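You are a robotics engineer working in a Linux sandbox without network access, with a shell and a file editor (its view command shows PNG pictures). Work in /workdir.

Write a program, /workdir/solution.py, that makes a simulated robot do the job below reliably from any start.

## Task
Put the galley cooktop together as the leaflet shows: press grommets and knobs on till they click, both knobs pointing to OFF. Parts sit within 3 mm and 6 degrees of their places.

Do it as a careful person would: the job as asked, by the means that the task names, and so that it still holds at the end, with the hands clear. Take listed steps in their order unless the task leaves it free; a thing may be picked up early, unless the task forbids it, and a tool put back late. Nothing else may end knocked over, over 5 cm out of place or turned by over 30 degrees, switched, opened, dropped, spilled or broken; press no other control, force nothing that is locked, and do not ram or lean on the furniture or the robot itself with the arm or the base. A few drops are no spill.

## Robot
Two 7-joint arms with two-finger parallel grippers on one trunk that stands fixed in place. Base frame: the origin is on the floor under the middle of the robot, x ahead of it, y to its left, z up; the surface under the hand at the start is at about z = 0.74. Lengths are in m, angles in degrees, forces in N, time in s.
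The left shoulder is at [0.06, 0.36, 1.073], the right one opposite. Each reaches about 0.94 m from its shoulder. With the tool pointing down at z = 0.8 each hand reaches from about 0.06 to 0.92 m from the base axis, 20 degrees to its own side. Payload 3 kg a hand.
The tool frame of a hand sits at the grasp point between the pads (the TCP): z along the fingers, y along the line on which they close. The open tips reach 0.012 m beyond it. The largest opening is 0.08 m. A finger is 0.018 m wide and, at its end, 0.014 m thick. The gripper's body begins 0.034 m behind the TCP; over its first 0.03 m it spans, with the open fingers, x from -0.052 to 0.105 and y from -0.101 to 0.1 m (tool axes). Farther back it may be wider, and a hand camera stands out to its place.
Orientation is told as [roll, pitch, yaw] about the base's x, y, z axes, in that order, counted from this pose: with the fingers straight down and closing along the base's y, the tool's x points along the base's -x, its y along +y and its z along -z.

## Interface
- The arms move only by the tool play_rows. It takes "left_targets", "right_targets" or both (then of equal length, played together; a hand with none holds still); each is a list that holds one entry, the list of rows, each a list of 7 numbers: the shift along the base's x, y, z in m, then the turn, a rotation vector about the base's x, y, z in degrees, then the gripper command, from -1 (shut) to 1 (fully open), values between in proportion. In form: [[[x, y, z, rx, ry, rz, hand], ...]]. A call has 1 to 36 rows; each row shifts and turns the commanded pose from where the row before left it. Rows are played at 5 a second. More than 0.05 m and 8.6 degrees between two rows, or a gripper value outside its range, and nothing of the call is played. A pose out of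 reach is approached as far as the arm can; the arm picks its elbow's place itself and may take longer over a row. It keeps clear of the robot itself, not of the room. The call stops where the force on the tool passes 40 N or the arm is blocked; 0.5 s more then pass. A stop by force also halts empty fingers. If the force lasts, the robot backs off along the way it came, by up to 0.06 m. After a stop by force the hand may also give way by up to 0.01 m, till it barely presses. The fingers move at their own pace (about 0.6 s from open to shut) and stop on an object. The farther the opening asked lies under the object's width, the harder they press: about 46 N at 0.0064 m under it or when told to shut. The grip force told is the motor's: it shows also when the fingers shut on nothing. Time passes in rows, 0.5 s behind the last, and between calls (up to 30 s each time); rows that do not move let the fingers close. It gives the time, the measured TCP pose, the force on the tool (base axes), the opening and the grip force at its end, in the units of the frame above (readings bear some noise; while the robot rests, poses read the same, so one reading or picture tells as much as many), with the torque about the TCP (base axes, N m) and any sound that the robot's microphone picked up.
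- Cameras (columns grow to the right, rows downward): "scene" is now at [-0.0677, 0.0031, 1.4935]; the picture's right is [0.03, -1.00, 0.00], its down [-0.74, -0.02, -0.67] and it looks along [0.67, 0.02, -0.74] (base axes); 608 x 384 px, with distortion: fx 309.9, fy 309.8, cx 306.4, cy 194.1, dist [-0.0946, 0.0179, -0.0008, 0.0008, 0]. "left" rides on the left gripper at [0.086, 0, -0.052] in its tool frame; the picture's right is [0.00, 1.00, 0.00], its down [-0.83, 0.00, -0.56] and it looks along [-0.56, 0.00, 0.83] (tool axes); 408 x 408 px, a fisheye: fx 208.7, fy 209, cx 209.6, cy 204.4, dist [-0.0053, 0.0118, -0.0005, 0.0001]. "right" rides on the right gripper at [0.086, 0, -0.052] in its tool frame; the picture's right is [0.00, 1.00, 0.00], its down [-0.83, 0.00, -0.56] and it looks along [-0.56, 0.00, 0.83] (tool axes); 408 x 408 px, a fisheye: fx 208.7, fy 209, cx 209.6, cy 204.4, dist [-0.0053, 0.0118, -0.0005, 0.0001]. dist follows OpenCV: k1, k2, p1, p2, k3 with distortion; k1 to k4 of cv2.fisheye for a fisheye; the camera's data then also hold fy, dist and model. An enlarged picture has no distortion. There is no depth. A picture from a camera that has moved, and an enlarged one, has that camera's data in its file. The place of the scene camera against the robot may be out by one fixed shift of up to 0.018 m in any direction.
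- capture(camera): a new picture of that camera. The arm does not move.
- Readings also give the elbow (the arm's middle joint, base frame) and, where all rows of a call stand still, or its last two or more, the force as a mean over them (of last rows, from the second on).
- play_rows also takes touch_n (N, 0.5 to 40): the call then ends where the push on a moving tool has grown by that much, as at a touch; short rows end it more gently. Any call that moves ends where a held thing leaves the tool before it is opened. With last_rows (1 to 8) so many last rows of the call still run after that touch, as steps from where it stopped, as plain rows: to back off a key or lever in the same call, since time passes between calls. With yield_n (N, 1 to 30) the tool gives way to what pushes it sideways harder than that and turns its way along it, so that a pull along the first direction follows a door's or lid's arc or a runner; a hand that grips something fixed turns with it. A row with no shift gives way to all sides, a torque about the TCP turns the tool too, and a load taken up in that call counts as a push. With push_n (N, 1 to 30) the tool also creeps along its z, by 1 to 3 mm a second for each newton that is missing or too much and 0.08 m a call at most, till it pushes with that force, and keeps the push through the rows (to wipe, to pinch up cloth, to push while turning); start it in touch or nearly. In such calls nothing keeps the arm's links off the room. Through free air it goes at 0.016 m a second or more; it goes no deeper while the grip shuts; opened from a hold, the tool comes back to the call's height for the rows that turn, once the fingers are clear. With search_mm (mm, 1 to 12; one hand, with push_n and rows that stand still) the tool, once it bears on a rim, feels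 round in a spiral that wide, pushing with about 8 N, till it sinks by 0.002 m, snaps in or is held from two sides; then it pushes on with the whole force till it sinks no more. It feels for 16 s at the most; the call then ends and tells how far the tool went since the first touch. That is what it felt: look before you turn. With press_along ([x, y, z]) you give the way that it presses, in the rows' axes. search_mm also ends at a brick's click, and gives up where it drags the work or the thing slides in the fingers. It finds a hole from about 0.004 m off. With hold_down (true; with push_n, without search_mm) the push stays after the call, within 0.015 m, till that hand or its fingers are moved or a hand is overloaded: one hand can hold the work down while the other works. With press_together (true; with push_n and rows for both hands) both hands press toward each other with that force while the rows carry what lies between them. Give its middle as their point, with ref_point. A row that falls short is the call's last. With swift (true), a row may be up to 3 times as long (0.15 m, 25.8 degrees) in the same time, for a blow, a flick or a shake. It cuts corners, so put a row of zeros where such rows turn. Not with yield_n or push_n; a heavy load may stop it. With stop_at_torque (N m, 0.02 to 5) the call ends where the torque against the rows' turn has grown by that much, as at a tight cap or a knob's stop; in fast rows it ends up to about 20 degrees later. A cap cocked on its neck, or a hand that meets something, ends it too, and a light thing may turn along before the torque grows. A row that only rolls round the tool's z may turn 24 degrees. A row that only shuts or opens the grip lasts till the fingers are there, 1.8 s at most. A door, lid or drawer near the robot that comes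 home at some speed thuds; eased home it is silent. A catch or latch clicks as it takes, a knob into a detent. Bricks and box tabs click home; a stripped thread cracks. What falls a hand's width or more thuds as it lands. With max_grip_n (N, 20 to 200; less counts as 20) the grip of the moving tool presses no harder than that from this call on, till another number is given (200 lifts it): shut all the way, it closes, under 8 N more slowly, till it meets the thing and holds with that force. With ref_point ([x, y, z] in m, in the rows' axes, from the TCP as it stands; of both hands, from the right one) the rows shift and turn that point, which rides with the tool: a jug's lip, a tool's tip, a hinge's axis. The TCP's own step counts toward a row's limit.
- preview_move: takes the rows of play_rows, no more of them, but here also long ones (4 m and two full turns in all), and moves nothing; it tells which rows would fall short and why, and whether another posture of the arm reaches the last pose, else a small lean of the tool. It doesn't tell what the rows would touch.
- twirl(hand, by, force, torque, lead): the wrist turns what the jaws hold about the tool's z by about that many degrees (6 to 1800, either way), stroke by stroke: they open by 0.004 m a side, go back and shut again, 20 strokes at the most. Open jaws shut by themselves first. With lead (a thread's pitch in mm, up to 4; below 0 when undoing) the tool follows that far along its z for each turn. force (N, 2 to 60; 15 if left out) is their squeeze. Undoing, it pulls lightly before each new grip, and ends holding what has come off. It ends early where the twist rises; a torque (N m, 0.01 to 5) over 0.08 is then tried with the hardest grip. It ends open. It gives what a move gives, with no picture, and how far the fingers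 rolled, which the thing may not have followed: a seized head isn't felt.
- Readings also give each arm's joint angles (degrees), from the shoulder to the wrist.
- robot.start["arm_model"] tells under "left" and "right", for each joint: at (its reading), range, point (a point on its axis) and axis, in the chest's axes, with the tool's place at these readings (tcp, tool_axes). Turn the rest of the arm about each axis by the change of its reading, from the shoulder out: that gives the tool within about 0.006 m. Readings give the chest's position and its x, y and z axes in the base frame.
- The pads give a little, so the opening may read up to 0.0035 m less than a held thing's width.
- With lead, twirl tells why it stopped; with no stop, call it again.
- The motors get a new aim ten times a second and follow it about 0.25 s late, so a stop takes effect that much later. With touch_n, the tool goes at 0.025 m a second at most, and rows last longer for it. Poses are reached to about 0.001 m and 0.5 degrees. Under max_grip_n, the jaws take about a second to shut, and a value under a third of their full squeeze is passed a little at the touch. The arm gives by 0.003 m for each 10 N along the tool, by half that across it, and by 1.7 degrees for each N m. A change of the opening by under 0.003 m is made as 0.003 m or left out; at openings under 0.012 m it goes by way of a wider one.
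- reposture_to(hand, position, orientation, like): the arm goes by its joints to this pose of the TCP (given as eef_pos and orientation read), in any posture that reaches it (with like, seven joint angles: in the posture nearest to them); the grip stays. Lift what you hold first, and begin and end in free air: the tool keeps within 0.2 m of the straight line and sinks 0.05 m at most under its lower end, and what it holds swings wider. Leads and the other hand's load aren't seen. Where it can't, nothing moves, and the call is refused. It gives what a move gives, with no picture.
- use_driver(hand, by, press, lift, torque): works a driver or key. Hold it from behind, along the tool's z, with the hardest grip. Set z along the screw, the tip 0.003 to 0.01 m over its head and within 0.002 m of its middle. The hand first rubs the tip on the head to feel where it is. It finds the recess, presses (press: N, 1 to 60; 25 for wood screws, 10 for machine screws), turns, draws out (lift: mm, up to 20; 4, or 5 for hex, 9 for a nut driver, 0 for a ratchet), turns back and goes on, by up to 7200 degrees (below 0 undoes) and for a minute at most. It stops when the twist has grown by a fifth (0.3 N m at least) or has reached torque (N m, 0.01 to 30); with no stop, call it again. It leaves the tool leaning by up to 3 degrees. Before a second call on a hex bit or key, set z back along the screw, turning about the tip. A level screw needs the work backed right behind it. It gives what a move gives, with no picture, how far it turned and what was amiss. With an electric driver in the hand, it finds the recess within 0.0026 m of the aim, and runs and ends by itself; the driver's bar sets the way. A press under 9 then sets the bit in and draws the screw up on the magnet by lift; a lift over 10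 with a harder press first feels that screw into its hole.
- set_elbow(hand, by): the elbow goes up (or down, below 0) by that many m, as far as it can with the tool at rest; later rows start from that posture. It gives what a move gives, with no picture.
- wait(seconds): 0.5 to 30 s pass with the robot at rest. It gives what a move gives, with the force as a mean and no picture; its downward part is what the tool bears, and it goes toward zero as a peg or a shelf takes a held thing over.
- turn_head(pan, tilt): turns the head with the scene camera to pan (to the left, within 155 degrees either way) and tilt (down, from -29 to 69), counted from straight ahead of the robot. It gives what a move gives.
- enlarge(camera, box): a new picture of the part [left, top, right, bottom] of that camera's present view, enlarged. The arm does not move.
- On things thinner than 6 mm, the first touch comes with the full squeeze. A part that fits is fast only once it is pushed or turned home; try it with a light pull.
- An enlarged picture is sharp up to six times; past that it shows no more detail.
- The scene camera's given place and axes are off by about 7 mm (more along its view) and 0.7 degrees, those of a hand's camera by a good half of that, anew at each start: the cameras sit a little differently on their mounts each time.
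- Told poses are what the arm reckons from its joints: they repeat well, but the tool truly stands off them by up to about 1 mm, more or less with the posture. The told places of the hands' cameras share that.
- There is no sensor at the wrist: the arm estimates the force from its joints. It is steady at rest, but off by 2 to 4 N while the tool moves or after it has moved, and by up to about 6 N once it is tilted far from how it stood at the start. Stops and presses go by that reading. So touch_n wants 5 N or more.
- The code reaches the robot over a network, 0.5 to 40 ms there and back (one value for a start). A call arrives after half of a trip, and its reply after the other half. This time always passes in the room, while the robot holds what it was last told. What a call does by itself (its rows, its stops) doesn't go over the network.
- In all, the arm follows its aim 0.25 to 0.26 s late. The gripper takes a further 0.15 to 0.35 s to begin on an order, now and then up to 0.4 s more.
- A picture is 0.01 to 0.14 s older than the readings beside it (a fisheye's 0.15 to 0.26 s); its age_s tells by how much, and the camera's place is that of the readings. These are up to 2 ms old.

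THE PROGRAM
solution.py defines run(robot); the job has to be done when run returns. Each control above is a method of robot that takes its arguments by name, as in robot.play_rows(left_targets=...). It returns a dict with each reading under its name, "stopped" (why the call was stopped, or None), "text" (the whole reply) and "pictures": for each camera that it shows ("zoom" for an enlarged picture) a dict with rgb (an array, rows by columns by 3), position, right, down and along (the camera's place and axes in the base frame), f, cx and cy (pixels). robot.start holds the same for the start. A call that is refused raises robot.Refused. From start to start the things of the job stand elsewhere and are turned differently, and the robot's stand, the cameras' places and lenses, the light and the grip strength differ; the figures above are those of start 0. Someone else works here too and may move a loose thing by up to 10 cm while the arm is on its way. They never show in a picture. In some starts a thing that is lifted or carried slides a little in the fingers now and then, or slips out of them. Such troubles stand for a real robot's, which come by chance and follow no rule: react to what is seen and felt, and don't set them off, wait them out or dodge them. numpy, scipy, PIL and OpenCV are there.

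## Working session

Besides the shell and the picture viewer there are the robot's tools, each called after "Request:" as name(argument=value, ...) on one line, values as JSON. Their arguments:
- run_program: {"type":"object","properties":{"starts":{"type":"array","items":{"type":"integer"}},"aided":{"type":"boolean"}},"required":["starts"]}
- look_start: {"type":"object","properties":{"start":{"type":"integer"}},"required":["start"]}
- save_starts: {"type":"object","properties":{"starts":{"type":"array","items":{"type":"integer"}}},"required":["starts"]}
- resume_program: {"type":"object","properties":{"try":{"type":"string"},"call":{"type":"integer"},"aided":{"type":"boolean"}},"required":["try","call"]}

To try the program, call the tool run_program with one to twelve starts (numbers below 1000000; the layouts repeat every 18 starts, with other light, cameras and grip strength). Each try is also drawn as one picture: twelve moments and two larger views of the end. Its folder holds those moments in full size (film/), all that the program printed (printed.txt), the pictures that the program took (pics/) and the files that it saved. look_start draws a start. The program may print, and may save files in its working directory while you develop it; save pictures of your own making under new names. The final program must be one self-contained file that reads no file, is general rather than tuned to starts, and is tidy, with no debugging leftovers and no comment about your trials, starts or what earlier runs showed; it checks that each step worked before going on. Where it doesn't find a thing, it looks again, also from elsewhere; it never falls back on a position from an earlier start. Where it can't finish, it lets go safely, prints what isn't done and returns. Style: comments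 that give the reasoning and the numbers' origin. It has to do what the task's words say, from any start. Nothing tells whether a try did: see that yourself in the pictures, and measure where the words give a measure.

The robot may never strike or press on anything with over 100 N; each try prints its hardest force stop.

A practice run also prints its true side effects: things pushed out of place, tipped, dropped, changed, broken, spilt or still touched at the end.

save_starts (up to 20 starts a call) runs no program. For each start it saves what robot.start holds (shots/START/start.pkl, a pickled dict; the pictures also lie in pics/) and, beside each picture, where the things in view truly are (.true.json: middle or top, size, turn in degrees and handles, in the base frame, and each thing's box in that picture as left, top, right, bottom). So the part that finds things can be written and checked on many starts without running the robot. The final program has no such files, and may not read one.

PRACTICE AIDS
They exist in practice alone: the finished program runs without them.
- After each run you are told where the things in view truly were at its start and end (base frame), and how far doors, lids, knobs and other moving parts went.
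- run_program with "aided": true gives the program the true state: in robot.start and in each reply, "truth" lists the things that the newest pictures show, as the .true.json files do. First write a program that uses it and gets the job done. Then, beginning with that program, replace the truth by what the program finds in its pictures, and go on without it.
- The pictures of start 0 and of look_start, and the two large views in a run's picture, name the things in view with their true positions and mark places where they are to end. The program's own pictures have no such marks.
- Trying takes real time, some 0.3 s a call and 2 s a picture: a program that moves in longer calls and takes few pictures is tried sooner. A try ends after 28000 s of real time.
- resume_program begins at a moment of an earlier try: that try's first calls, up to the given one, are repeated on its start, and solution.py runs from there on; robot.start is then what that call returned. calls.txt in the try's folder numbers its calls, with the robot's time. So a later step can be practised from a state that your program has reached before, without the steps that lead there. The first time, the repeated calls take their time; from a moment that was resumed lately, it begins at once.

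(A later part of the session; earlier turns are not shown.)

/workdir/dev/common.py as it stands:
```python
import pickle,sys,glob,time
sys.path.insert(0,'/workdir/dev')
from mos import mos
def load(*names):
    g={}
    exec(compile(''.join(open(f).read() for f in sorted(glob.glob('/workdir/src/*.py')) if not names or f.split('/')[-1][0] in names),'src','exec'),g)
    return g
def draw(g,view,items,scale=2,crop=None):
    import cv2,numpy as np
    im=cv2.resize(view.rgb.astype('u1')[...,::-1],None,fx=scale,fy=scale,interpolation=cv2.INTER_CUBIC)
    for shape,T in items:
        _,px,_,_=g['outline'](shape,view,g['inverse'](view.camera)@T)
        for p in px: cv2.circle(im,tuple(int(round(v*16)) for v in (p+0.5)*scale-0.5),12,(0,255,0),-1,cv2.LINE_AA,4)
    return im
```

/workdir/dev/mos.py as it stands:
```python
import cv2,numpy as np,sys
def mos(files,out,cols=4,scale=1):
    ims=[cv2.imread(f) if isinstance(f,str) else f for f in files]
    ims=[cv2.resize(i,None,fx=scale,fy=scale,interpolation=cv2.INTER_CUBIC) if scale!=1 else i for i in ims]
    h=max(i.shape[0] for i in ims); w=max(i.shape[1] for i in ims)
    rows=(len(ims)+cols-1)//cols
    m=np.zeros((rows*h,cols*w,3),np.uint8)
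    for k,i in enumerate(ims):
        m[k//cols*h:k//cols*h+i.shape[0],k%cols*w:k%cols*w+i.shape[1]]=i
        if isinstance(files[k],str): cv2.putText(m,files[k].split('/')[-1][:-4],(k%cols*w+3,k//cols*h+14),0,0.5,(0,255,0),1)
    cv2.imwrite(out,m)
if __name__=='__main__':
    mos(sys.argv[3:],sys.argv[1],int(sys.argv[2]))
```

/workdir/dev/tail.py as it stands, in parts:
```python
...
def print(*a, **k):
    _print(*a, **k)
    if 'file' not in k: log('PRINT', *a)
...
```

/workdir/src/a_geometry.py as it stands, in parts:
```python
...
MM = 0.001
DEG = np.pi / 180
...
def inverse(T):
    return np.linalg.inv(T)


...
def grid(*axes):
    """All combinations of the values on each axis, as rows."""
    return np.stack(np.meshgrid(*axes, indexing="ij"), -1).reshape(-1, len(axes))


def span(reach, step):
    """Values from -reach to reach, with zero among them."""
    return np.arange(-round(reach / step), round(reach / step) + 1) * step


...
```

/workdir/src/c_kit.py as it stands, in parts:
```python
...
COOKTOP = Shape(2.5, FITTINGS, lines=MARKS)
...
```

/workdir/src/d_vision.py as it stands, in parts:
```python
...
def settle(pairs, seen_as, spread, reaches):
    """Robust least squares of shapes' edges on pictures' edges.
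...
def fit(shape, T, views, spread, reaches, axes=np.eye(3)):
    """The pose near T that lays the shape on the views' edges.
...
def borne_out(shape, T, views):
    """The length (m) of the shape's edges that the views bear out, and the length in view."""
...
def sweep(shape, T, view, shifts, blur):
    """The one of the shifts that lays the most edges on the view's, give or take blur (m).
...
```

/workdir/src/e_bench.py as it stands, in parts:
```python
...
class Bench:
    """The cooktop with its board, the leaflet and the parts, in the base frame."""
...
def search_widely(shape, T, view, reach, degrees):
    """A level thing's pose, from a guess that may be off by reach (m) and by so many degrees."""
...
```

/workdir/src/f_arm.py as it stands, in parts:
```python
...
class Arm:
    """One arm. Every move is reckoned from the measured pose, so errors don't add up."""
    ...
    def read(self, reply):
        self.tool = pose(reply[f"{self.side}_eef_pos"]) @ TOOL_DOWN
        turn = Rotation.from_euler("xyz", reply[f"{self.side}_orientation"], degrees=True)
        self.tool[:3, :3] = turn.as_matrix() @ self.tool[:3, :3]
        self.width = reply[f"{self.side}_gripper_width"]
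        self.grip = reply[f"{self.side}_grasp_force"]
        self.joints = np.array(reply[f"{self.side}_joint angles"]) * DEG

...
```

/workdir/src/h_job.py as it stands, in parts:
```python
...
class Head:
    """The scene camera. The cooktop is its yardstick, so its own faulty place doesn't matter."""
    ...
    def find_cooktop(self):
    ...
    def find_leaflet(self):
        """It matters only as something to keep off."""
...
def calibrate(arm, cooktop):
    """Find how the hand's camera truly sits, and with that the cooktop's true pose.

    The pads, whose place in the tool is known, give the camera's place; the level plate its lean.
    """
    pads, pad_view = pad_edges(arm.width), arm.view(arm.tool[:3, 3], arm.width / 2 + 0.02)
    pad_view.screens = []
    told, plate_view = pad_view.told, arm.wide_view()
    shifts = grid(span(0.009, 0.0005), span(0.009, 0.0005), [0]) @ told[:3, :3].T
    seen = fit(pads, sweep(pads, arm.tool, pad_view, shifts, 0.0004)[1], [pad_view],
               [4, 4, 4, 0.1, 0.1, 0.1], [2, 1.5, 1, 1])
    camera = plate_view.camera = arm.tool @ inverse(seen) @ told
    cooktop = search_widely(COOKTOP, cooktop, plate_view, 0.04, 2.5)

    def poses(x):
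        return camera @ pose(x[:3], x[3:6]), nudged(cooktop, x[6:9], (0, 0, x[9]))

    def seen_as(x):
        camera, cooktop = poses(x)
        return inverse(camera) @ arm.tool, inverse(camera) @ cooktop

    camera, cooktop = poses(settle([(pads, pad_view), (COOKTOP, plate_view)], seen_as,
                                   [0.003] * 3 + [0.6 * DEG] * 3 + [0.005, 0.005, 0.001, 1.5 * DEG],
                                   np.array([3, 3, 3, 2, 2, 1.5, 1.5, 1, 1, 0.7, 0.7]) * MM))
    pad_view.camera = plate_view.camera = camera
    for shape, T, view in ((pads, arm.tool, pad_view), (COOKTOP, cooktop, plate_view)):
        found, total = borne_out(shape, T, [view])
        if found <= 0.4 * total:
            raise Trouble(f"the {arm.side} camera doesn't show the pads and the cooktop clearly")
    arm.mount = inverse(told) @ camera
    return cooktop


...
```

Request:
run_program(starts=[28,29,30,31,32,33,34,35], aided=true)

```text
start 28: the program ran to its end; ended at 31 s after 21 calls; force stops 0; side effects: none; picture: runs/012_start28/film.png
truly, at the start (base frame, m): pan support middle [0.433, 0.384, 0.772], turned 179.0 degrees; pan support middle [0.588, 0.47, 0.772], turned -82.0 degrees; large burner crown middle [0.682, -0.159, 0.759], turned -2.0 degrees; large burner disc middle [0.61, -0.195, 0.756], turned -90.0 degrees; small burner crown middle [0.534, -0.132, 0.759], turned 12.0 degrees; small burner disc middle [0.525, -0.195, 0.756], turned -90.0 degrees; knob bezel middle [0.455, -0.105, 0.753], turned -90.0 degrees; knob bezel middle [0.447, -0.202, 0.753], turned 92.0 degrees; rubber grommet middle [0.508, -0.066, 0.758], turned -57.0 degrees; rubber grommet middle [0.393, -0.287, 0.758], turned 80.0 degrees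; rubber grommet middle [0.494, -0.314, 0.748], turned -178.0 degrees; rubber grommet middle [0.582, -0.317, 0.748], turned 1.0 degrees; cooktop knob middle [0.385, -0.105, 0.762], turned -40.0 degrees; cooktop knob middle [0.366, -0.194, 0.762], turned -60.0 degrees; galley cooktop leaflet middle [0.859, 0.135, 0.873], turned -90.0 degrees; cooktop body middle [0.51, 0.13, 0.783], turned -90.0 degrees
truly, at the end (base frame, m): pan support middle [0.433, 0.384, 0.772], turned 179.0 degrees; pan support middle [0.588, 0.47, 0.772], turned -82.0 degrees; large burner crown middle [0.682, -0.159, 0.759], turned -2.0 degrees; large burner disc middle [0.61, -0.195, 0.756], turned -90.0 degrees; small burner crown middle [0.534, -0.132, 0.759], turned 12.0 degrees; small burner disc middle [0.525, -0.195, 0.756], turned -90.0 degrees; knob bezel middle [0.455, -0.105, 0.753], turned -90.0 degrees; knob bezel middle [0.447, -0.202, 0.753], turned 92.0 degrees; rubber grommet middle [0.508, -0.066, 0.758], turned -57.0 degrees; rubber grommet middle [0.393, -0.287, 0.758], turned 80.0 degrees; rubber grommet middle [0.494, -0.314, 0.748], turned -178.0 degrees; rubber grommet middle [0.582, -0.317, 0.748], turned 1.0 degrees; cooktop knob middle [0.385, -0.105, 0.762], turned -40.0 degrees; cooktop knob middle [0.366, -0.194, 0.762], turned -60.0 degrees
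Not fitted: grommet, grommet, grommet, grommet, large burner crown, small burner crown, large burner disc, small burner disc, pan support, pan support, bezel, bezel, knob, knob.

start 29: the program ran to its end; ended at 30 s after 21 calls; force stops 0; side effects: none; picture: runs/012_start29/film.png
truly, at the start (base frame, m): pan support middle [0.309, 0.377, 0.772], turned -66.0 degrees; pan support middle [0.569, 0.424, 0.772], turned -47.0 degrees; large burner crown middle [0.581, -0.02, 0.759], turned 176.0 degrees; large burner disc middle [0.501, -0.182, 0.756], turned -119.0 degrees; small burner crown middle [0.425, -0.155, 0.759], turned -90.0 degrees; small burner disc middle [0.425, -0.245, 0.756], turned -90.0 degrees; knob bezel middle [0.425, -0.352, 0.752], turned 142.0 degrees; knob bezel middle [0.355, -0.24, 0.753], turned -90.0 degrees; rubber grommet middle [0.278, -0.339, 0.758], turned 8.0 degrees; rubber grommet middle [0.339, -0.371, 0.748], turned -169.0 degrees; rubber grommet middle [0.234, -0.288, 0.748], turned -97.0 degrees; rubber grommet middle [0.57, -0.174, 0.758], turned -104.0 degrees; cooktop knob middle [0.243, -0.204, 0.758], turned -72.0 degrees; cooktop knob middle [0.344, -0.138, 0.762], turned 86.0 degrees; cooktop body middle [0.41, 0.08, 0.783], turned -90.0 degrees; cooktop kit board middle [0.42, 0.08, 0.75], turned -90.0 degrees
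truly, at the end (base frame, m): pan support middle [0.309, 0.377, 0.772], turned -66.0 degrees; pan support middle [0.569, 0.424, 0.772], turned -47.0 degrees; large burner crown middle [0.581, -0.02, 0.759], turned 176.0 degrees; large burner disc middle [0.501, -0.182, 0.756], turned -119.0 degrees; small burner crown middle [0.425, -0.155, 0.759], turned -90.0 degrees; small burner disc middle [0.425, -0.245, 0.756], turned -90.0 degrees; knob bezel middle [0.425, -0.352, 0.752], turned 142.0 degrees; knob bezel middle [0.355, -0.24, 0.753], turned -90.0 degrees; rubber grommet middle [0.278, -0.339, 0.758], turned 8.0 degrees; rubber grommet middle [0.339, -0.371, 0.748], turned -169.0 degrees; rubber grommet middle [0.234, -0.288, 0.748], turned -97.0 degrees; rubber grommet middle [0.57, -0.174, 0.758], turned -104.0 degrees; cooktop knob middle [0.243, -0.204, 0.758], turned -72.0 degrees; cooktop knob middle [0.344, -0.138, 0.762], turned 86.0 degrees
Not fitted: grommet, grommet, grommet, grommet, large burner crown, small burner crown, large burner disc, small burner disc, pan support, pan support, bezel, bezel, knob, knob.

start 30: the program ran to its end; ended at 30 s after 21 calls; force stops 0; side effects: none; picture: runs/012_start30/film.png
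truly, at the start (base frame, m): pan support middle [0.589, 0.359, 0.772], turned -91.0 degrees; pan support middle [0.756, 0.327, 0.772], turned 20.0 degrees; large burner crown middle [0.785, -0.253, 0.759], turned 92.0 degrees; large burner disc middle [0.846, -0.342, 0.753], turned 155.0 degrees; small burner crown middle [0.689, -0.209, 0.759], turned 147.0 degrees; small burner disc middle [0.675, -0.295, 0.756], turned -90.0 degrees; knob bezel middle [0.602, -0.224, 0.753], turned -73.0 degrees; knob bezel middle [0.605, -0.29, 0.753], turned -90.0 degrees; rubber grommet middle [0.505, -0.41, 0.749], turned 17.0 degrees; rubber grommet middle [0.633, -0.41, 0.749], turned 45.0 degrees; rubber grommet middle [0.706, -0.397, 0.758], turned -156.0 degrees; cooktop knob middle [0.494, -0.15, 0.758], turned 95.0 degrees; cooktop knob middle [0.535, -0.29, 0.762], turned -125.0 degrees; cooktop body middle [0.66, 0.03, 0.783], turned -90.0 degrees; cooktop kit board middle [0.67, 0.03, 0.75], turned -90.0 degrees
truly, at the end (base frame, m): pan support middle [0.589, 0.359, 0.772], turned -91.0 degrees; pan support middle [0.756, 0.327, 0.772], turned 20.0 degrees; large burner crown middle [0.785, -0.253, 0.759], turned 92.0 degrees; large burner disc middle [0.846, -0.342, 0.753], turned 155.0 degrees; small burner crown middle [0.689, -0.209, 0.759], turned 147.0 degrees; small burner disc middle [0.675, -0.295, 0.756], turned -90.0 degrees; knob bezel middle [0.602, -0.224, 0.753], turned -73.0 degrees; knob bezel middle [0.605, -0.29, 0.753], turned -90.0 degrees; rubber grommet middle [0.505, -0.41, 0.749], turned 17.0 degrees; rubber grommet middle [0.633, -0.41, 0.749], turned 45.0 degrees; rubber grommet middle [0.706, -0.397, 0.758], turned -156.0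 degrees; cooktop knob middle [0.494, -0.15, 0.758], turned 95.0 degrees; cooktop knob middle [0.535, -0.29, 0.762], turned -125.0 degrees
Not fitted: grommet, grommet, grommet, grommet, large burner crown, small burner crown, large burner disc, small burner disc, pan support, pan support, bezel, bezel, knob, knob.

start 31: the program ran to its end; ended at 29 s after 21 calls; force stops 0; side effects: none; picture: runs/012_start31/film.png
truly, at the start (base frame, m): pan support middle [0.461, 0.378, 0.772], turned -123.0 degrees; pan support middle [0.668, 0.301, 0.772], turned 177.0 degrees; large burner crown middle [0.701, -0.41, 0.756], turned 38.0 degrees; large burner disc middle [0.696, -0.266, 0.756], turned 23.0 degrees; small burner crown middle [0.576, -0.176, 0.759], turned -179.0 degrees; small burner disc middle [0.575, -0.295, 0.756], turned -90.0 degrees; knob bezel middle [0.505, -0.205, 0.753], turned -90.0 degrees; knob bezel middle [0.47, -0.279, 0.753], turned 139.0 degrees; rubber grommet middle [0.545, -0.399, 0.758], turned 82.0 degrees; rubber grommet middle [0.466, -0.334, 0.758], turned -5.0 degrees; rubber grommet middle [0.591, -0.365, 0.759], turned -90.0 degrees; rubber grommet middle [0.727, -0.334, 0.758], turned -167.0 degrees; cooktop knob middle [0.41, -0.371, 0.762], turned 9.0 degrees; cooktop knob middle [0.398, -0.265, 0.76], turned 159.0 degrees; cooktop body middle [0.56, 0.03, 0.783], turned -90.0 degrees; cooktop kit board middle [0.57, 0.03, 0.75], turned -90.0 degrees
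truly, at the end (base frame, m): pan support middle [0.461, 0.378, 0.772], turned -123.0 degrees; pan support middle [0.668, 0.301, 0.772], turned 177.0 degrees; large burner crown middle [0.701, -0.41, 0.756], turned 38.0 degrees; large burner disc middle [0.696, -0.266, 0.756], turned 23.0 degrees; small burner crown middle [0.576, -0.176, 0.759], turned -179.0 degrees; small burner disc middle [0.575, -0.295, 0.756], turned -90.0 degrees; knob bezel middle [0.505, -0.205, 0.753], turned -90.0 degrees; knob bezel middle [0.47, -0.279, 0.753], turned 139.0 degrees; rubber grommet middle [0.545, -0.399, 0.758], turned 82.0 degrees; rubber grommet middle [0.466, -0.334, 0.758], turned -5.0 degrees; rubber grommet middle [0.591, -0.365, 0.759], turned -90.0 degrees; rubber grommet middle [0.727, -0.334, 0.758], turned -167.0 degrees; cooktop knob middle [0.41, -0.371, 0.762], turned 9.0 degrees; cooktop knob middle [0.398, -0.265, 0.76], turned 159.0 degrees
Not fitted: grommet, grommet, grommet, grommet, large burner crown, small burner crown, large burner disc, small burner disc, pan support, pan support, bezel, bezel, knob, knob.

start 32: the program ran to its end; ended at 30 s after 21 calls; force stops 0; side effects: none; picture: runs/012_start32/film.png
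truly, at the start (base frame, m): pan support middle [0.466, 0.409, 0.772], turned -28.0 degrees; pan support middle [0.659, 0.505, 0.768], turned -128.0 degrees; large burner crown middle [0.632, -0.092, 0.759], turned -14.0 degrees; large burner disc middle [0.692, -0.215, 0.754], turned -129.0 degrees; small burner crown middle [0.523, -0.082, 0.759], turned 3.0 degrees; small burner disc middle [0.525, -0.195, 0.756], turned -90.0 degrees; knob bezel middle [0.455, -0.105, 0.753], turned -90.0 degrees; knob bezel middle [0.455, -0.17, 0.753], turned -143.0 degrees; rubber grommet middle [0.385, -0.319, 0.748], turned 171.0 degrees; rubber grommet middle [0.577, -0.24, 0.758], turned 9.0 degrees; rubber grommet middle [0.551, -0.294, 0.758], turned 48.0 degrees; rubber grommet middle [0.682, -0.028, 0.758], turned 79.0 degrees; cooktop knob middle [0.344, 0.084, 0.759], turned -16.0 degrees; cooktop knob middle [0.372, -0.232, 0.762], turned 92.0 degrees; galley cooktop leaflet middle [0.842, 0.115, 0.873], turned -80.0 degrees; cooktop body middle [0.51, 0.13, 0.783], turned -90.0 degrees
truly, at the end (base frame, m): pan support middle [0.466, 0.409, 0.772], turned -28.0 degrees; pan support middle [0.659, 0.505, 0.768], turned -128.0 degrees; large burner crown middle [0.632, -0.092, 0.759], turned -14.0 degrees; large burner disc middle [0.692, -0.215, 0.754], turned -129.0 degrees; small burner crown middle [0.523, -0.082, 0.759], turned 3.0 degrees; small burner disc middle [0.525, -0.195, 0.756], turned -90.0 degrees; knob bezel middle [0.455, -0.105, 0.753], turned -90.0 degrees; knob bezel middle [0.455, -0.17, 0.753], turned -143.0 degrees; rubber grommet middle [0.385, -0.319, 0.748], turned 171.0 degrees; rubber grommet middle [0.577, -0.24, 0.758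], turned 9.0 degrees; rubber grommet middle [0.551, -0.294, 0.758], turned 48.0 degrees; rubber grommet middle [0.682, -0.028, 0.758], turned 79.0 degrees; cooktop knob middle [0.344, 0.084, 0.759], turned -16.0 degrees; cooktop knob middle [0.372, -0.232, 0.762], turned 92.0 degrees
Not fitted: grommet, grommet, grommet, grommet, large burner crown, small burner crown, large burner disc, small burner disc, pan support, pan support, bezel, bezel, knob, knob.

start 33: the program ran to its end; ended at 28 s after 21 calls; force stops 0; side effects: none; picture: runs/012_start33/film.png
truly, at the start (base frame, m): pan support middle [0.502, 0.372, 0.772], turned -141.0 degrees; pan support middle [0.704, 0.343, 0.768], turned 16.0 degrees; large burner crown middle [0.703, -0.205, 0.759], turned 111.0 degrees; large burner disc middle [0.751, -0.293, 0.752], turned -16.0 degrees; small burner crown middle [0.422, -0.272, 0.759], turned 21.0 degrees; small burner disc middle [0.575, -0.295, 0.756], turned -90.0 degrees; knob bezel middle [0.505, -0.205, 0.753], turned -90.0 degrees; knob bezel middle [0.505, -0.29, 0.753], turned -90.0 degrees; rubber grommet middle [0.551, -0.397, 0.758], turned 10.0 degrees; rubber grommet middle [0.512, -0.341, 0.758], turned 127.0 degrees; rubber grommet middle [0.612, -0.217, 0.758], turned 80.0 degrees; rubber grommet middle [0.631, -0.289, 0.758], turned -56.0 degrees; cooktop knob middle [0.412, -0.19, 0.762], turned -123.0 degrees; cooktop knob middle [0.416, -0.394, 0.762], turned -125.0 degrees; cooktop body middle [0.56, 0.03, 0.783], turned -90.0 degrees; cooktop kit board middle [0.57, 0.03, 0.75], turned -90.0 degrees
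truly, at the end (base frame, m): pan support middle [0.502, 0.372, 0.772], turned -141.0 degrees; pan support middle [0.704, 0.343, 0.768], turned 16.0 degrees; large burner crown middle [0.703, -0.205, 0.759], turned 111.0 degrees; large burner disc middle [0.751, -0.293, 0.752], turned -16.0 degrees; small burner crown middle [0.422, -0.272, 0.759], turned 21.0 degrees; small burner disc middle [0.575, -0.295, 0.756], turned -90.0 degrees; knob bezel middle [0.505, -0.205, 0.753], turned -90.0 degrees; knob bezel middle [0.505, -0.29, 0.753], turned -90.0 degrees; rubber grommet middle [0.551, -0.397, 0.758], turned 10.0 degrees; rubber grommet middle [0.512, -0.341, 0.758], turned 127.0 degrees; rubber grommet middle [0.612, -0.217, 0.758], turned 80.0 degrees; rubber grommet middle [0.631, -0.289, 0.758], turned -56.0 degrees; cooktop knob middle [0.412, -0.19, 0.762], turned -123.0 degrees; cooktop knob middle [0.416, -0.394, 0.762], turned -125.0 degrees
Not fitted: grommet, grommet, grommet, grommet, large burner crown, small burner crown, large burner disc, small burner disc, pan support, pan support, bezel, bezel, knob, knob.

start 34: the program ran to its end; ended at 30 s after 21 calls; force stops 0; side effects: none; picture: runs/012_start34/film.png
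truly, at the start (base frame, m): pan support middle [0.381, 0.356, 0.772], turned 74.0 degrees; pan support middle [0.577, 0.383, 0.772], turned -31.0 degrees; large burner crown middle [0.617, -0.206, 0.759], turned -114.0 degrees; large burner disc middle [0.56, -0.295, 0.756], turned -90.0 degrees; small burner crown middle [0.468, -0.224, 0.759], turned 5.0 degrees; small burner disc middle [0.475, -0.295, 0.756], turned -90.0 degrees; knob bezel middle [0.405, -0.205, 0.753], turned -90.0 degrees; knob bezel middle [0.405, -0.29, 0.753], turned -90.0 degrees; rubber grommet middle [0.348, -0.2, 0.758], turned 22.0 degrees; rubber grommet middle [0.299, -0.048, 0.749], turned -52.0 degrees; rubber grommet middle [0.491, -0.365, 0.759], turned -90.0 degrees; rubber grommet middle [0.601, -0.346, 0.758], turned 175.0 degrees; cooktop knob middle [0.325, -0.244, 0.762], turned -104.0 degrees; cooktop knob middle [0.308, -0.353, 0.762], turned 172.0 degrees; galley cooktop leaflet middle [0.799, 0.057, 0.873], turned -86.0 degrees; cooktop body middle [0.46, 0.03, 0.783], turned -90.0 degrees
truly, at the end (base frame, m): pan support middle [0.381, 0.356, 0.772], turned 74.0 degrees; pan support middle [0.577, 0.383, 0.772], turned -31.0 degrees; large burner crown middle [0.617, -0.206, 0.759], turned -114.0 degrees; large burner disc middle [0.56, -0.295, 0.756], turned -90.0 degrees; small burner crown middle [0.468, -0.224, 0.759], turned 5.0 degrees; small burner disc middle [0.475, -0.295, 0.756], turned -90.0 degrees; knob bezel middle [0.405, -0.205, 0.753], turned -90.0 degrees; knob bezel middle [0.405, -0.29, 0.753], turned -90.0 degrees; rubber grommet middle [0.348, -0.2, 0.758], turned 22.0 degrees; rubber grommet middle [0.299, -0.048, 0.749], turned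 -52.0 degrees; rubber grommet middle [0.491, -0.365, 0.759], turned -90.0 degrees; rubber grommet middle [0.601, -0.346, 0.758], turned 175.0 degrees; cooktop knob middle [0.325, -0.244, 0.762], turned -104.0 degrees; cooktop knob middle [0.308, -0.353, 0.762], turned 172.0 degrees
Not fitted: grommet, grommet, grommet, grommet, large burner crown, small burner crown, large burner disc, small burner disc, pan support, pan support, bezel, bezel, knob, knob.

start 35: the program ran to its end; ended at 28 s after 21 calls; force stops 0; side effects: none; picture: runs/012_start35/film.png
truly, at the start (base frame, m): pan support middle [0.344, 0.428, 0.772], turned -177.0 degrees; pan support middle [0.535, 0.404, 0.772], turned 122.0 degrees; large burner crown middle [0.597, -0.212, 0.754], turned 158.0 degrees; large burner disc middle [0.584, -0.075, 0.756], turned 2.0 degrees; small burner crown middle [0.425, -0.155, 0.759], turned -90.0 degrees; small burner disc middle [0.425, -0.245, 0.756], turned -90.0 degrees; knob bezel middle [0.356, -0.354, 0.752], turned -3.0 degrees; knob bezel middle [0.25, -0.353, 0.75], turned 25.0 degrees; rubber grommet middle [0.305, -0.315, 0.759], turned -90.0 degrees; rubber grommet middle [0.365, -0.202, 0.758], turned -91.0 degrees; rubber grommet middle [0.449, -0.369, 0.748], turned 155.0 degrees; rubber grommet middle [0.562, -0.338, 0.758], turned -8.0 degrees; cooktop knob middle [0.244, 0.096, 0.758], turned -88.0 degrees; cooktop knob middle [0.274, -0.25, 0.762], turned -116.0 degrees; cooktop body middle [0.41, 0.08, 0.783], turned -90.0 degrees; galley cooktop leaflet middle [0.763, 0.154, 0.873], turned -82.0 degrees
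truly, at the end (base frame, m): pan support middle [0.344, 0.428, 0.772], turned -177.0 degrees; pan support middle [0.535, 0.404, 0.772], turned 122.0 degrees; large burner crown middle [0.597, -0.212, 0.754], turned 158.0 degrees; large burner disc middle [0.584, -0.075, 0.756], turned 2.0 degrees; small burner crown middle [0.425, -0.155, 0.759], turned -90.0 degrees; small burner disc middle [0.425, -0.245, 0.756], turned -90.0 degrees; knob bezel middle [0.356, -0.354, 0.752], turned -3.0 degrees; knob bezel middle [0.25, -0.353, 0.75], turned 25.0 degrees; rubber grommet middle [0.305, -0.315, 0.759], turned -90.0 degrees; rubber grommet middle [0.365, -0.202, 0.758], turned -91.0 degrees; rubber grommet middle [0.449, -0.369, 0.748], turned 155.0 degrees; rubber grommet middle [0.562, -0.338, 0.758], turned -8.0 degrees; cooktop knob middle [0.244, 0.096, 0.758], turned -88.0 degrees; cooktop knob middle [0.274, -0.25, 0.762], turned -116.0 degrees
Not fitted: grommet, grommet, grommet, grommet, large burner crown, small burner crown, large burner disc, small burner disc, pan support, pan support, bezel, bezel, knob, knob.
```

```bash
cd /workdir; cat >> dev/common.py <<'E'
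import numpy as np, cv2, os
def records(run):
    out=[]
    with open(f'/workdir/runs/{run}/rec.pkl','rb') as f:
        while True:
            try: n,kw,r=pickle.load(f)
            except EOFError: break
            for p in (r.get('pictures') or {}).values(): p['rgb']=cv2.imdecode(p['rgb'],1)
            out.append((n,kw,r))
    return out
class Replay:
    """Hands out the recorded replies from call `at` on."""
    class Refused(Exception): pass
    def __init__(s,recs,at=0): s.recs,s.n,s.start,s.clock=recs,at,recs[0][2],0
    def __getattr__(s,name):
        def call(**kw):
            s.n+=1; n,k,r=s.recs[s.n]; assert n==name,(s.n,n,name); return r
        return call
def true_things(recs):
    seen={}
    for _,_,r in recs:
        for t in r.get('truth') or []:
            if not any(k[0]==t['name'] and np.linalg.norm(np.subtract(k[1],t['centre']))<.004 for k in seen): seen[(t['name'],tuple(t['centre']))]=t
    N={'rubber grommet':'grommet','knob bezel':'bezel','cooktop knob':'knob'}
    return [dict(t,name=N.get(t['name'],t['name'])) for t in seen.values()]
SURVEYS=sorted((os.path.basename(d) for d in glob.glob('/workdir/runs/01[012]_start*')),key=lambda r:int(r.split('start')[1]))
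E
cat > dev/calib.py <<'E'
from common import *
g=load(); globals().update(g)
np.set_printoptions(suppress=True,precision=1,linewidth=200)
bo=g['borne_out']; shares=[]
def b2(shape,T,views):
    r=bo(shape,T,views); shares.append((round(r[0]/(r[1]+1e-9),2),shape,T,views[0])); return r
g['borne_out']=b2
for run in sys.argv[1:] or SURVEYS:
    R=records(run); B=np.array([t for t in true_things(R) if t['name']=='cooktop body'][0]['centre'][:2]+[.797])
    rb=Replay(R,2); bench=Bench(); h=Head(rb,bench); shares.clear(); h.find_cooktop(); h.find_leaflet()
    out=f"{run} head {(bench.cooktop[:3,3]-B)*1000} {np.arctan2(bench.cooktop[1,0],bench.cooktop[0,0])/DEG:.1f} "
    for side in('left','right'):
        ks=[i for i,(n,k,r) in enumerate(R) if n=='enlarge' and k['camera']==side]
        if not ks: continue
        arm=Arm(rb,side); j=max(i for i in range(ks[0]) if R[i][0]=='play_rows'); arm.read(R[j][2]); rb.n=ks[0]-1
        try: T=calibrate(arm,bench.cooktop); bench.cooktop=T; out+=f"{side} {(T[:3,3]-B)*1000} {np.arctan2(T[1,0],T[0,0])/DEG:.2f} "
        except Trouble: out+=side+' FAILED '
    print(out,[float(s[0]) for s in shares])
    if len(sys.argv)>1: mos([draw(g,v,[(sh,T)],1) for _,sh,T,v in shares],'m.png',3)
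E
cd dev; python calib.py; python calib.py 011_start26
```

```text
010_start0 head [-8.5 28.5  0. ] 0.8 left [ 2.5 -4.3 -2.2] 0.01 right [ 0.7 -1.2  0. ] 0.00  [0.78, 0.83, 0.52, 0.79, 0.87, 0.77]
010_start1 head [ 15.9 -10.1  -0. ] -0.0 left [0.4 0.2 0. ] 0.05 right [ 0.2 -0.3 -0.2] -0.32  [0.84, 0.84, 0.92, 0.71, 0.88, 0.75]
011_start20 head [-21.6  12.2   0. ] 0.1 left [1.  0.5 0.7] -0.11 right [ 0.9 -0.4 -0.1] -0.42  [0.84, 0.83, 0.9, 0.67, 0.9, 0.74]
011_start21 head [-2.7 -0.3  0. ] -0.2 left [0.4 0.  0.3] -0.19 right [ 0.  -0.4 -0.5] -0.01  [0.81, 0.84, 0.86, 0.7, 0.89, 0.76]
011_start22 head [-11.7   3.6   0. ] -0.4 left [ 0.7 -0.3 -0. ] 0.10 right [ 1.1  0.4 -0. ] -0.13  [0.47, 0.63, 0.89, 0.71, 0.9, 0.82]
011_start23 head [-6.7 12.6  0. ] -0.5 left [-0.4 -4.6 -1.5] 0.06 right [ 2.4  4.3 -4.3] 0.05  [0.79, 0.85, 0.52, 0.62, 0.65, 0.73]
011_start24 head [ -7.2 -21.8   0. ] -0.2 left [0.2 0.2 0. ] 0.18 right [ 0.8 -0.6 -0.1] -0.49  [0.81, 0.89, 0.94, 0.73, 0.89, 0.67]
011_start25 head [ 6.4 -4.8  0. ] -0.3 left [ 0.8  0.1 -0.3] 0.23 right [-1.7  3.5 -4.1] -0.20  [0.86, 0.84, 0.94, 0.77, 0.54, 0.74]
011_start26 head [5.6 3.2 0. ] -0.4 left FAILED  [0.76, 0.89, 0.33]
011_start27 head [ 4.6 -7.7  0. ] -0.5 left [-2.  -4.4 -3.6] -0.12 right [ 0.7 -0.9 -0.1] -0.13  [0.77, 0.83, 0.64, 0.71, 0.88, 0.75]
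012_start28 head [ 9.4 15.1  0. ] 0.2 left [-0.2 -0.1 -0.1] 0.08 right [ 0.8  0.1 -0.8] -0.12  [0.86, 0.85, 0.8, 0.69, 0.9, 0.79]
012_start29 head [-23.8  -9.3   0. ] -0.5 left [0.5 0.2 0.1] 0.35 right [-1.6  4.1 -3.6] -0.12  [0.85, 0.85, 0.93, 0.72, 0.58, 0.79]
012_start30 head [-0.6 18.2  0. ] 0.4 left [-0.5 -0.4  0. ] -0.04 right [ 1.  -0.8  0.4] -0.18  [0.75, 0.83, 0.89, 0.75, 0.9, 0.78]
012_start31 head [-9.3 13.9  0. ] 0.6 left [0.3 0.6 0.4] 0.06 right [ 0.7 -0.3  0. ] -0.12  [0.77, 0.81, 0.94, 0.77, 0.89, 0.73]
012_start32 head [14.7  6.5  0. ] 0.0 left [0.3 0.4 0.6] 0.26 right [ 0.6 -0.6 -0.1] -0.37  [0.82, 0.85, 0.93, 0.78, 0.87, 0.76]
012_start33 head [11.5  1.7 -0. ] 0.5 left [4.9 7.5 5.1] 0.75 right [ 0.4 -1.5  0.4] -0.12  [0.74, 0.84, 0.45, 0.47, 0.89, 0.68]
012_start34 head [ 4.3 -9.9  0. ] -1.4 left [ 0.4  0.4 -0.5] 0.05 right [-2.7  4.9 -3.3] 0.30  [0.84, 0.84, 0.91, 0.73, 0.65, 0.79]
012_start35 head [-1.5 -8.3  0. ] 0.7 left [ 0.7 -0.3  0.2] 0.03 right [-2.   4.3 -3.7] -0.04  [0.83, 0.86, 0.91, 0.73, 0.61, 0.74]
011_start26 head [5.6 3.2 0. ] -0.4 left FAILED  [0.76, 0.89, 0.33]
```

View /workdir/dev/m.png

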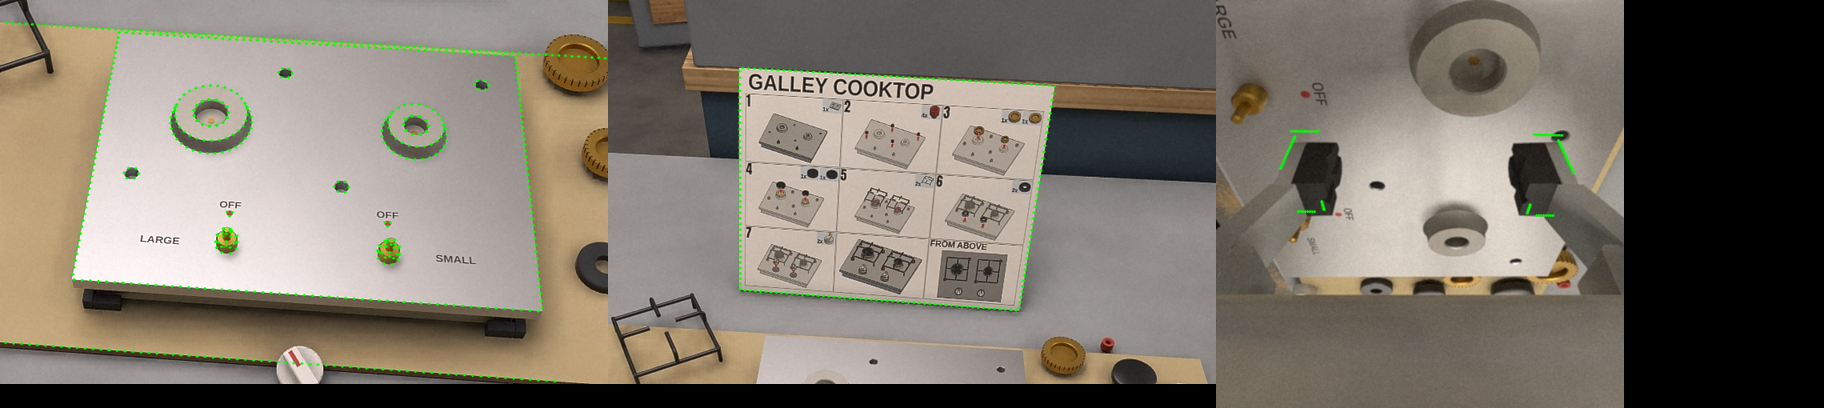

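```bash
cd /workdir; cat > dev/sub.py <<'E'
def sub(f,a,b):
    f='/workdir/'+f; s=open(f).read(); assert s.count(a)==1,(f,s.count(a),a); open(f,'w').write(s.replace(a,b))
E
cd dev; python - <<'E'
from sub import sub
f='src/h_job.py'
sub(f,'''    shifts = grid(span(0.009, 0.0005), span(0.009, 0.0005), [0]) @ told[:3, :3].T
    seen = fit(pads, sweep(pads, arm.tool, pad_view, shifts, 0.0004)[1], [pad_view],
               [4, 4, 4, 0.1, 0.1, 0.1], [2, 1.5, 1, 1])
''','''    # The camera may sit 10 mm off; the fingers' other edges would mislead a fit from so far.
    tries = []
    for depth in span(0.01, 0.002):
        shifts = grid(span(0.01, 0.0005), span(0.01, 0.0005), [depth]) @ told[:3, :3].T
        tries.append(fit(pads, sweep(pads, arm.tool, pad_view, shifts, 0.0004)[1], [pad_view],
                         [2, 2, 2, 0.3, 0.3, 0.3], [1, 1, 0.7]))
    seen = max(tries, key=lambda T: borne_out(pads, T, [pad_view])[0])
''')
sub(f,'''    def seen_as(x):
        camera, cooktop = poses(x)
        return inverse(camera) @ arm.tool, inverse(camera) @ cooktop

    camera, cooktop = poses(settle([(pads, pad_view), (COOKTOP, plate_view)], seen_as,
                                   [0.003] * 3 + [0.6 * DEG] * 3 + [0.005, 0.005, 0.001, 1.5 * DEG],
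                                   np.array([3, 3, 3, 2, 2, 1.5, 1.5, 1, 1, 0.7, 0.7]) * MM))
''','''    def seen_as(x):
        camera, cooktop = poses(x)
        return inverse(camera) @ arm.tool, inverse(camera) @ cooktop

    camera, cooktop = poses(settle([(pads, pad_view), (COOKTOP, plate_view)], seen_as,
                                   [0.003] * 3 + [0.6 * DEG] * 3 + [0.005, 0.005, 0.001, 1.5 * DEG],
                                   np.array([1.5, 1.5, 1.5, 1, 1, 1, 0.7, 0.7]) * MM))
''')
sub(f,'''    cooktop = search_widely(COOKTOP, cooktop, plate_view, 0.04, 2.5)
''','''    cooktop = fit(COOKTOP, search_widely(COOKTOP, cooktop, plate_view, 0.04, 2.5), [plate_view],
                  [5, 5, 1, 0.01, 0.01, 1.5], [3, 3, 2, 2])
''')
sub(f,'''    for shape, T, view in ((pads, arm.tool, pad_view), (COOKTOP, cooktop, plate_view)):
        found, total = borne_out(shape, T, [view])
        if found <= 0.4 * total:''','''    for shape, T, view, least in ((pads, arm.tool, pad_view, 0.72), (COOKTOP, cooktop, plate_view, 0.45)):
        found, total = borne_out(shape, T, [view])
        if found <= least * total:''')
E
sed -i 's/print(out,\[float(s\[0\]) for s in shares\])/shares[:]=[s for i,s in enumerate(shares) if i<2 or (i-2)%13>10]; print(out,[float(s[0]) for s in shares])/' calib.py; python calib.py; python calib.py 011_start22
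```

```text
010_start0 head [-8.5 28.5  0. ] 0.8 left [0.1 0.1 0.3] -0.07 right [ 0.7 -1.2  0.1] -0.00  [0.78, 0.83, 0.9, 0.78, 0.87, 0.77]
010_start1 head [ 15.9 -10.1  -0. ] -0.0 left [0.4 0.2 0. ] 0.06 right [ 0.2 -0.3 -0.2] -0.31  [0.84, 0.84, 0.92, 0.71, 0.88, 0.75]
011_start20 head [-21.6  12.2   0. ] 0.1 left [1.  0.5 0.7] -0.10 right [ 0.9 -0.4 -0.1] -0.41  [0.84, 0.83, 0.9, 0.68, 0.9, 0.74]
011_start21 head [-2.7 -0.3  0. ] -0.2 left [0.5 0.  0.3] -0.13 right [ 0.  -0.4 -0.5] -0.02  [0.81, 0.84, 0.86, 0.7, 0.89, 0.76]
011_start22 head [-11.7   3.6   0. ] -0.4 left [ 0.7 -0.3 -0. ] 0.10 right [ 1.1  0.4 -0. ] -0.12  [0.47, 0.63, 0.89, 0.71, 0.9, 0.82]
011_start23 head [-6.7 12.6  0. ] -0.5 left [-0.   0.2  0.4] -0.05 right [ 0.  -0.3 -0.3] 0.09  [0.79, 0.85, 0.88, 0.72, 0.85, 0.74]
011_start24 head [ -7.2 -21.8   0. ] -0.2 left [0.2 0.2 0. ] 0.17 right [ 0.8 -0.6 -0.1] -0.49  [0.81, 0.89, 0.94, 0.73, 0.89, 0.67]
011_start25 head [ 6.4 -4.8  0. ] -0.3 left [ 0.8  0.  -0.3] 0.24 right [ 1.  -1.2 -0.6] -0.46  [0.86, 0.84, 0.94, 0.77, 0.89, 0.73]
011_start26 head [5.6 3.2 0. ] -0.4 left [0.4 1.1 0. ] 0.04  [0.76, 0.89, 0.89, 0.71]
011_start27 head [ 4.6 -7.7  0. ] -0.5 left [0.4 0.3 0. ] 0.08 right [ 0.7 -0.9 -0.1] -0.14  [0.77, 0.83, 0.91, 0.71, 0.88, 0.75]
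012_start28 head [ 9.4 15.1  0. ] 0.2 left [-0.2 -0.1 -0.1] 0.09 right [ 0.8  0.1 -0.9] -0.12  [0.86, 0.85, 0.8, 0.69, 0.9, 0.79]
012_start29 head [-23.8  -9.3   0. ] -0.5 left [0.5 0.2 0.1] 0.36 right [ 1.2 -0.6 -0. ] -0.43  [0.85, 0.85, 0.93, 0.72, 0.88, 0.79]
012_start30 head [-0.6 18.2  0. ] 0.4 left [-0.5 -0.4  0. ] -0.05 right [ 1.  -0.8  0.4] -0.18  [0.75, 0.83, 0.89, 0.75, 0.9, 0.78]
012_start31 head [-9.3 13.9  0. ] 0.6 left [0.3 0.6 0.4] 0.06 right [ 0.7 -0.3  0. ] -0.11  [0.77, 0.81, 0.94, 0.77, 0.89, 0.73]
012_start32 head [14.7  6.5  0. ] 0.0 left [0.3 0.4 0.6] 0.26 right [ 0.5 -0.6 -0.1] -0.36  [0.82, 0.85, 0.93, 0.78, 0.87, 0.76]
012_start33 head [11.5  1.7 -0. ] 0.5 left [ 0.2 -0.2 -0.2] 0.17 right [ 0.4 -1.5  0.3] -0.13  [0.74, 0.84, 0.93, 0.78, 0.89, 0.68]
012_start34 head [ 4.3 -9.9  0. ] -1.4 left [ 0.4  0.4 -0.5] 0.05 right [-0.3  0.5  0.4] 0.08  [0.84, 0.84, 0.91, 0.73, 0.89, 0.79]
012_start35 head [-1.5 -8.3  0. ] 0.7 left [ 0.7 -0.3  0.2] 0.01 right [ 0.7 -0.4  0. ] -0.21  [0.83, 0.86, 0.91, 0.73, 0.88, 0.74]
011_start22 head [-11.7   3.6   0. ] -0.4 left [ 0.7 -0.3 -0. ] 0.10 right [ 1.1  0.4 -0. ] -0.12  [0.47, 0.63, 0.89, 0.71, 0.9, 0.82]
```

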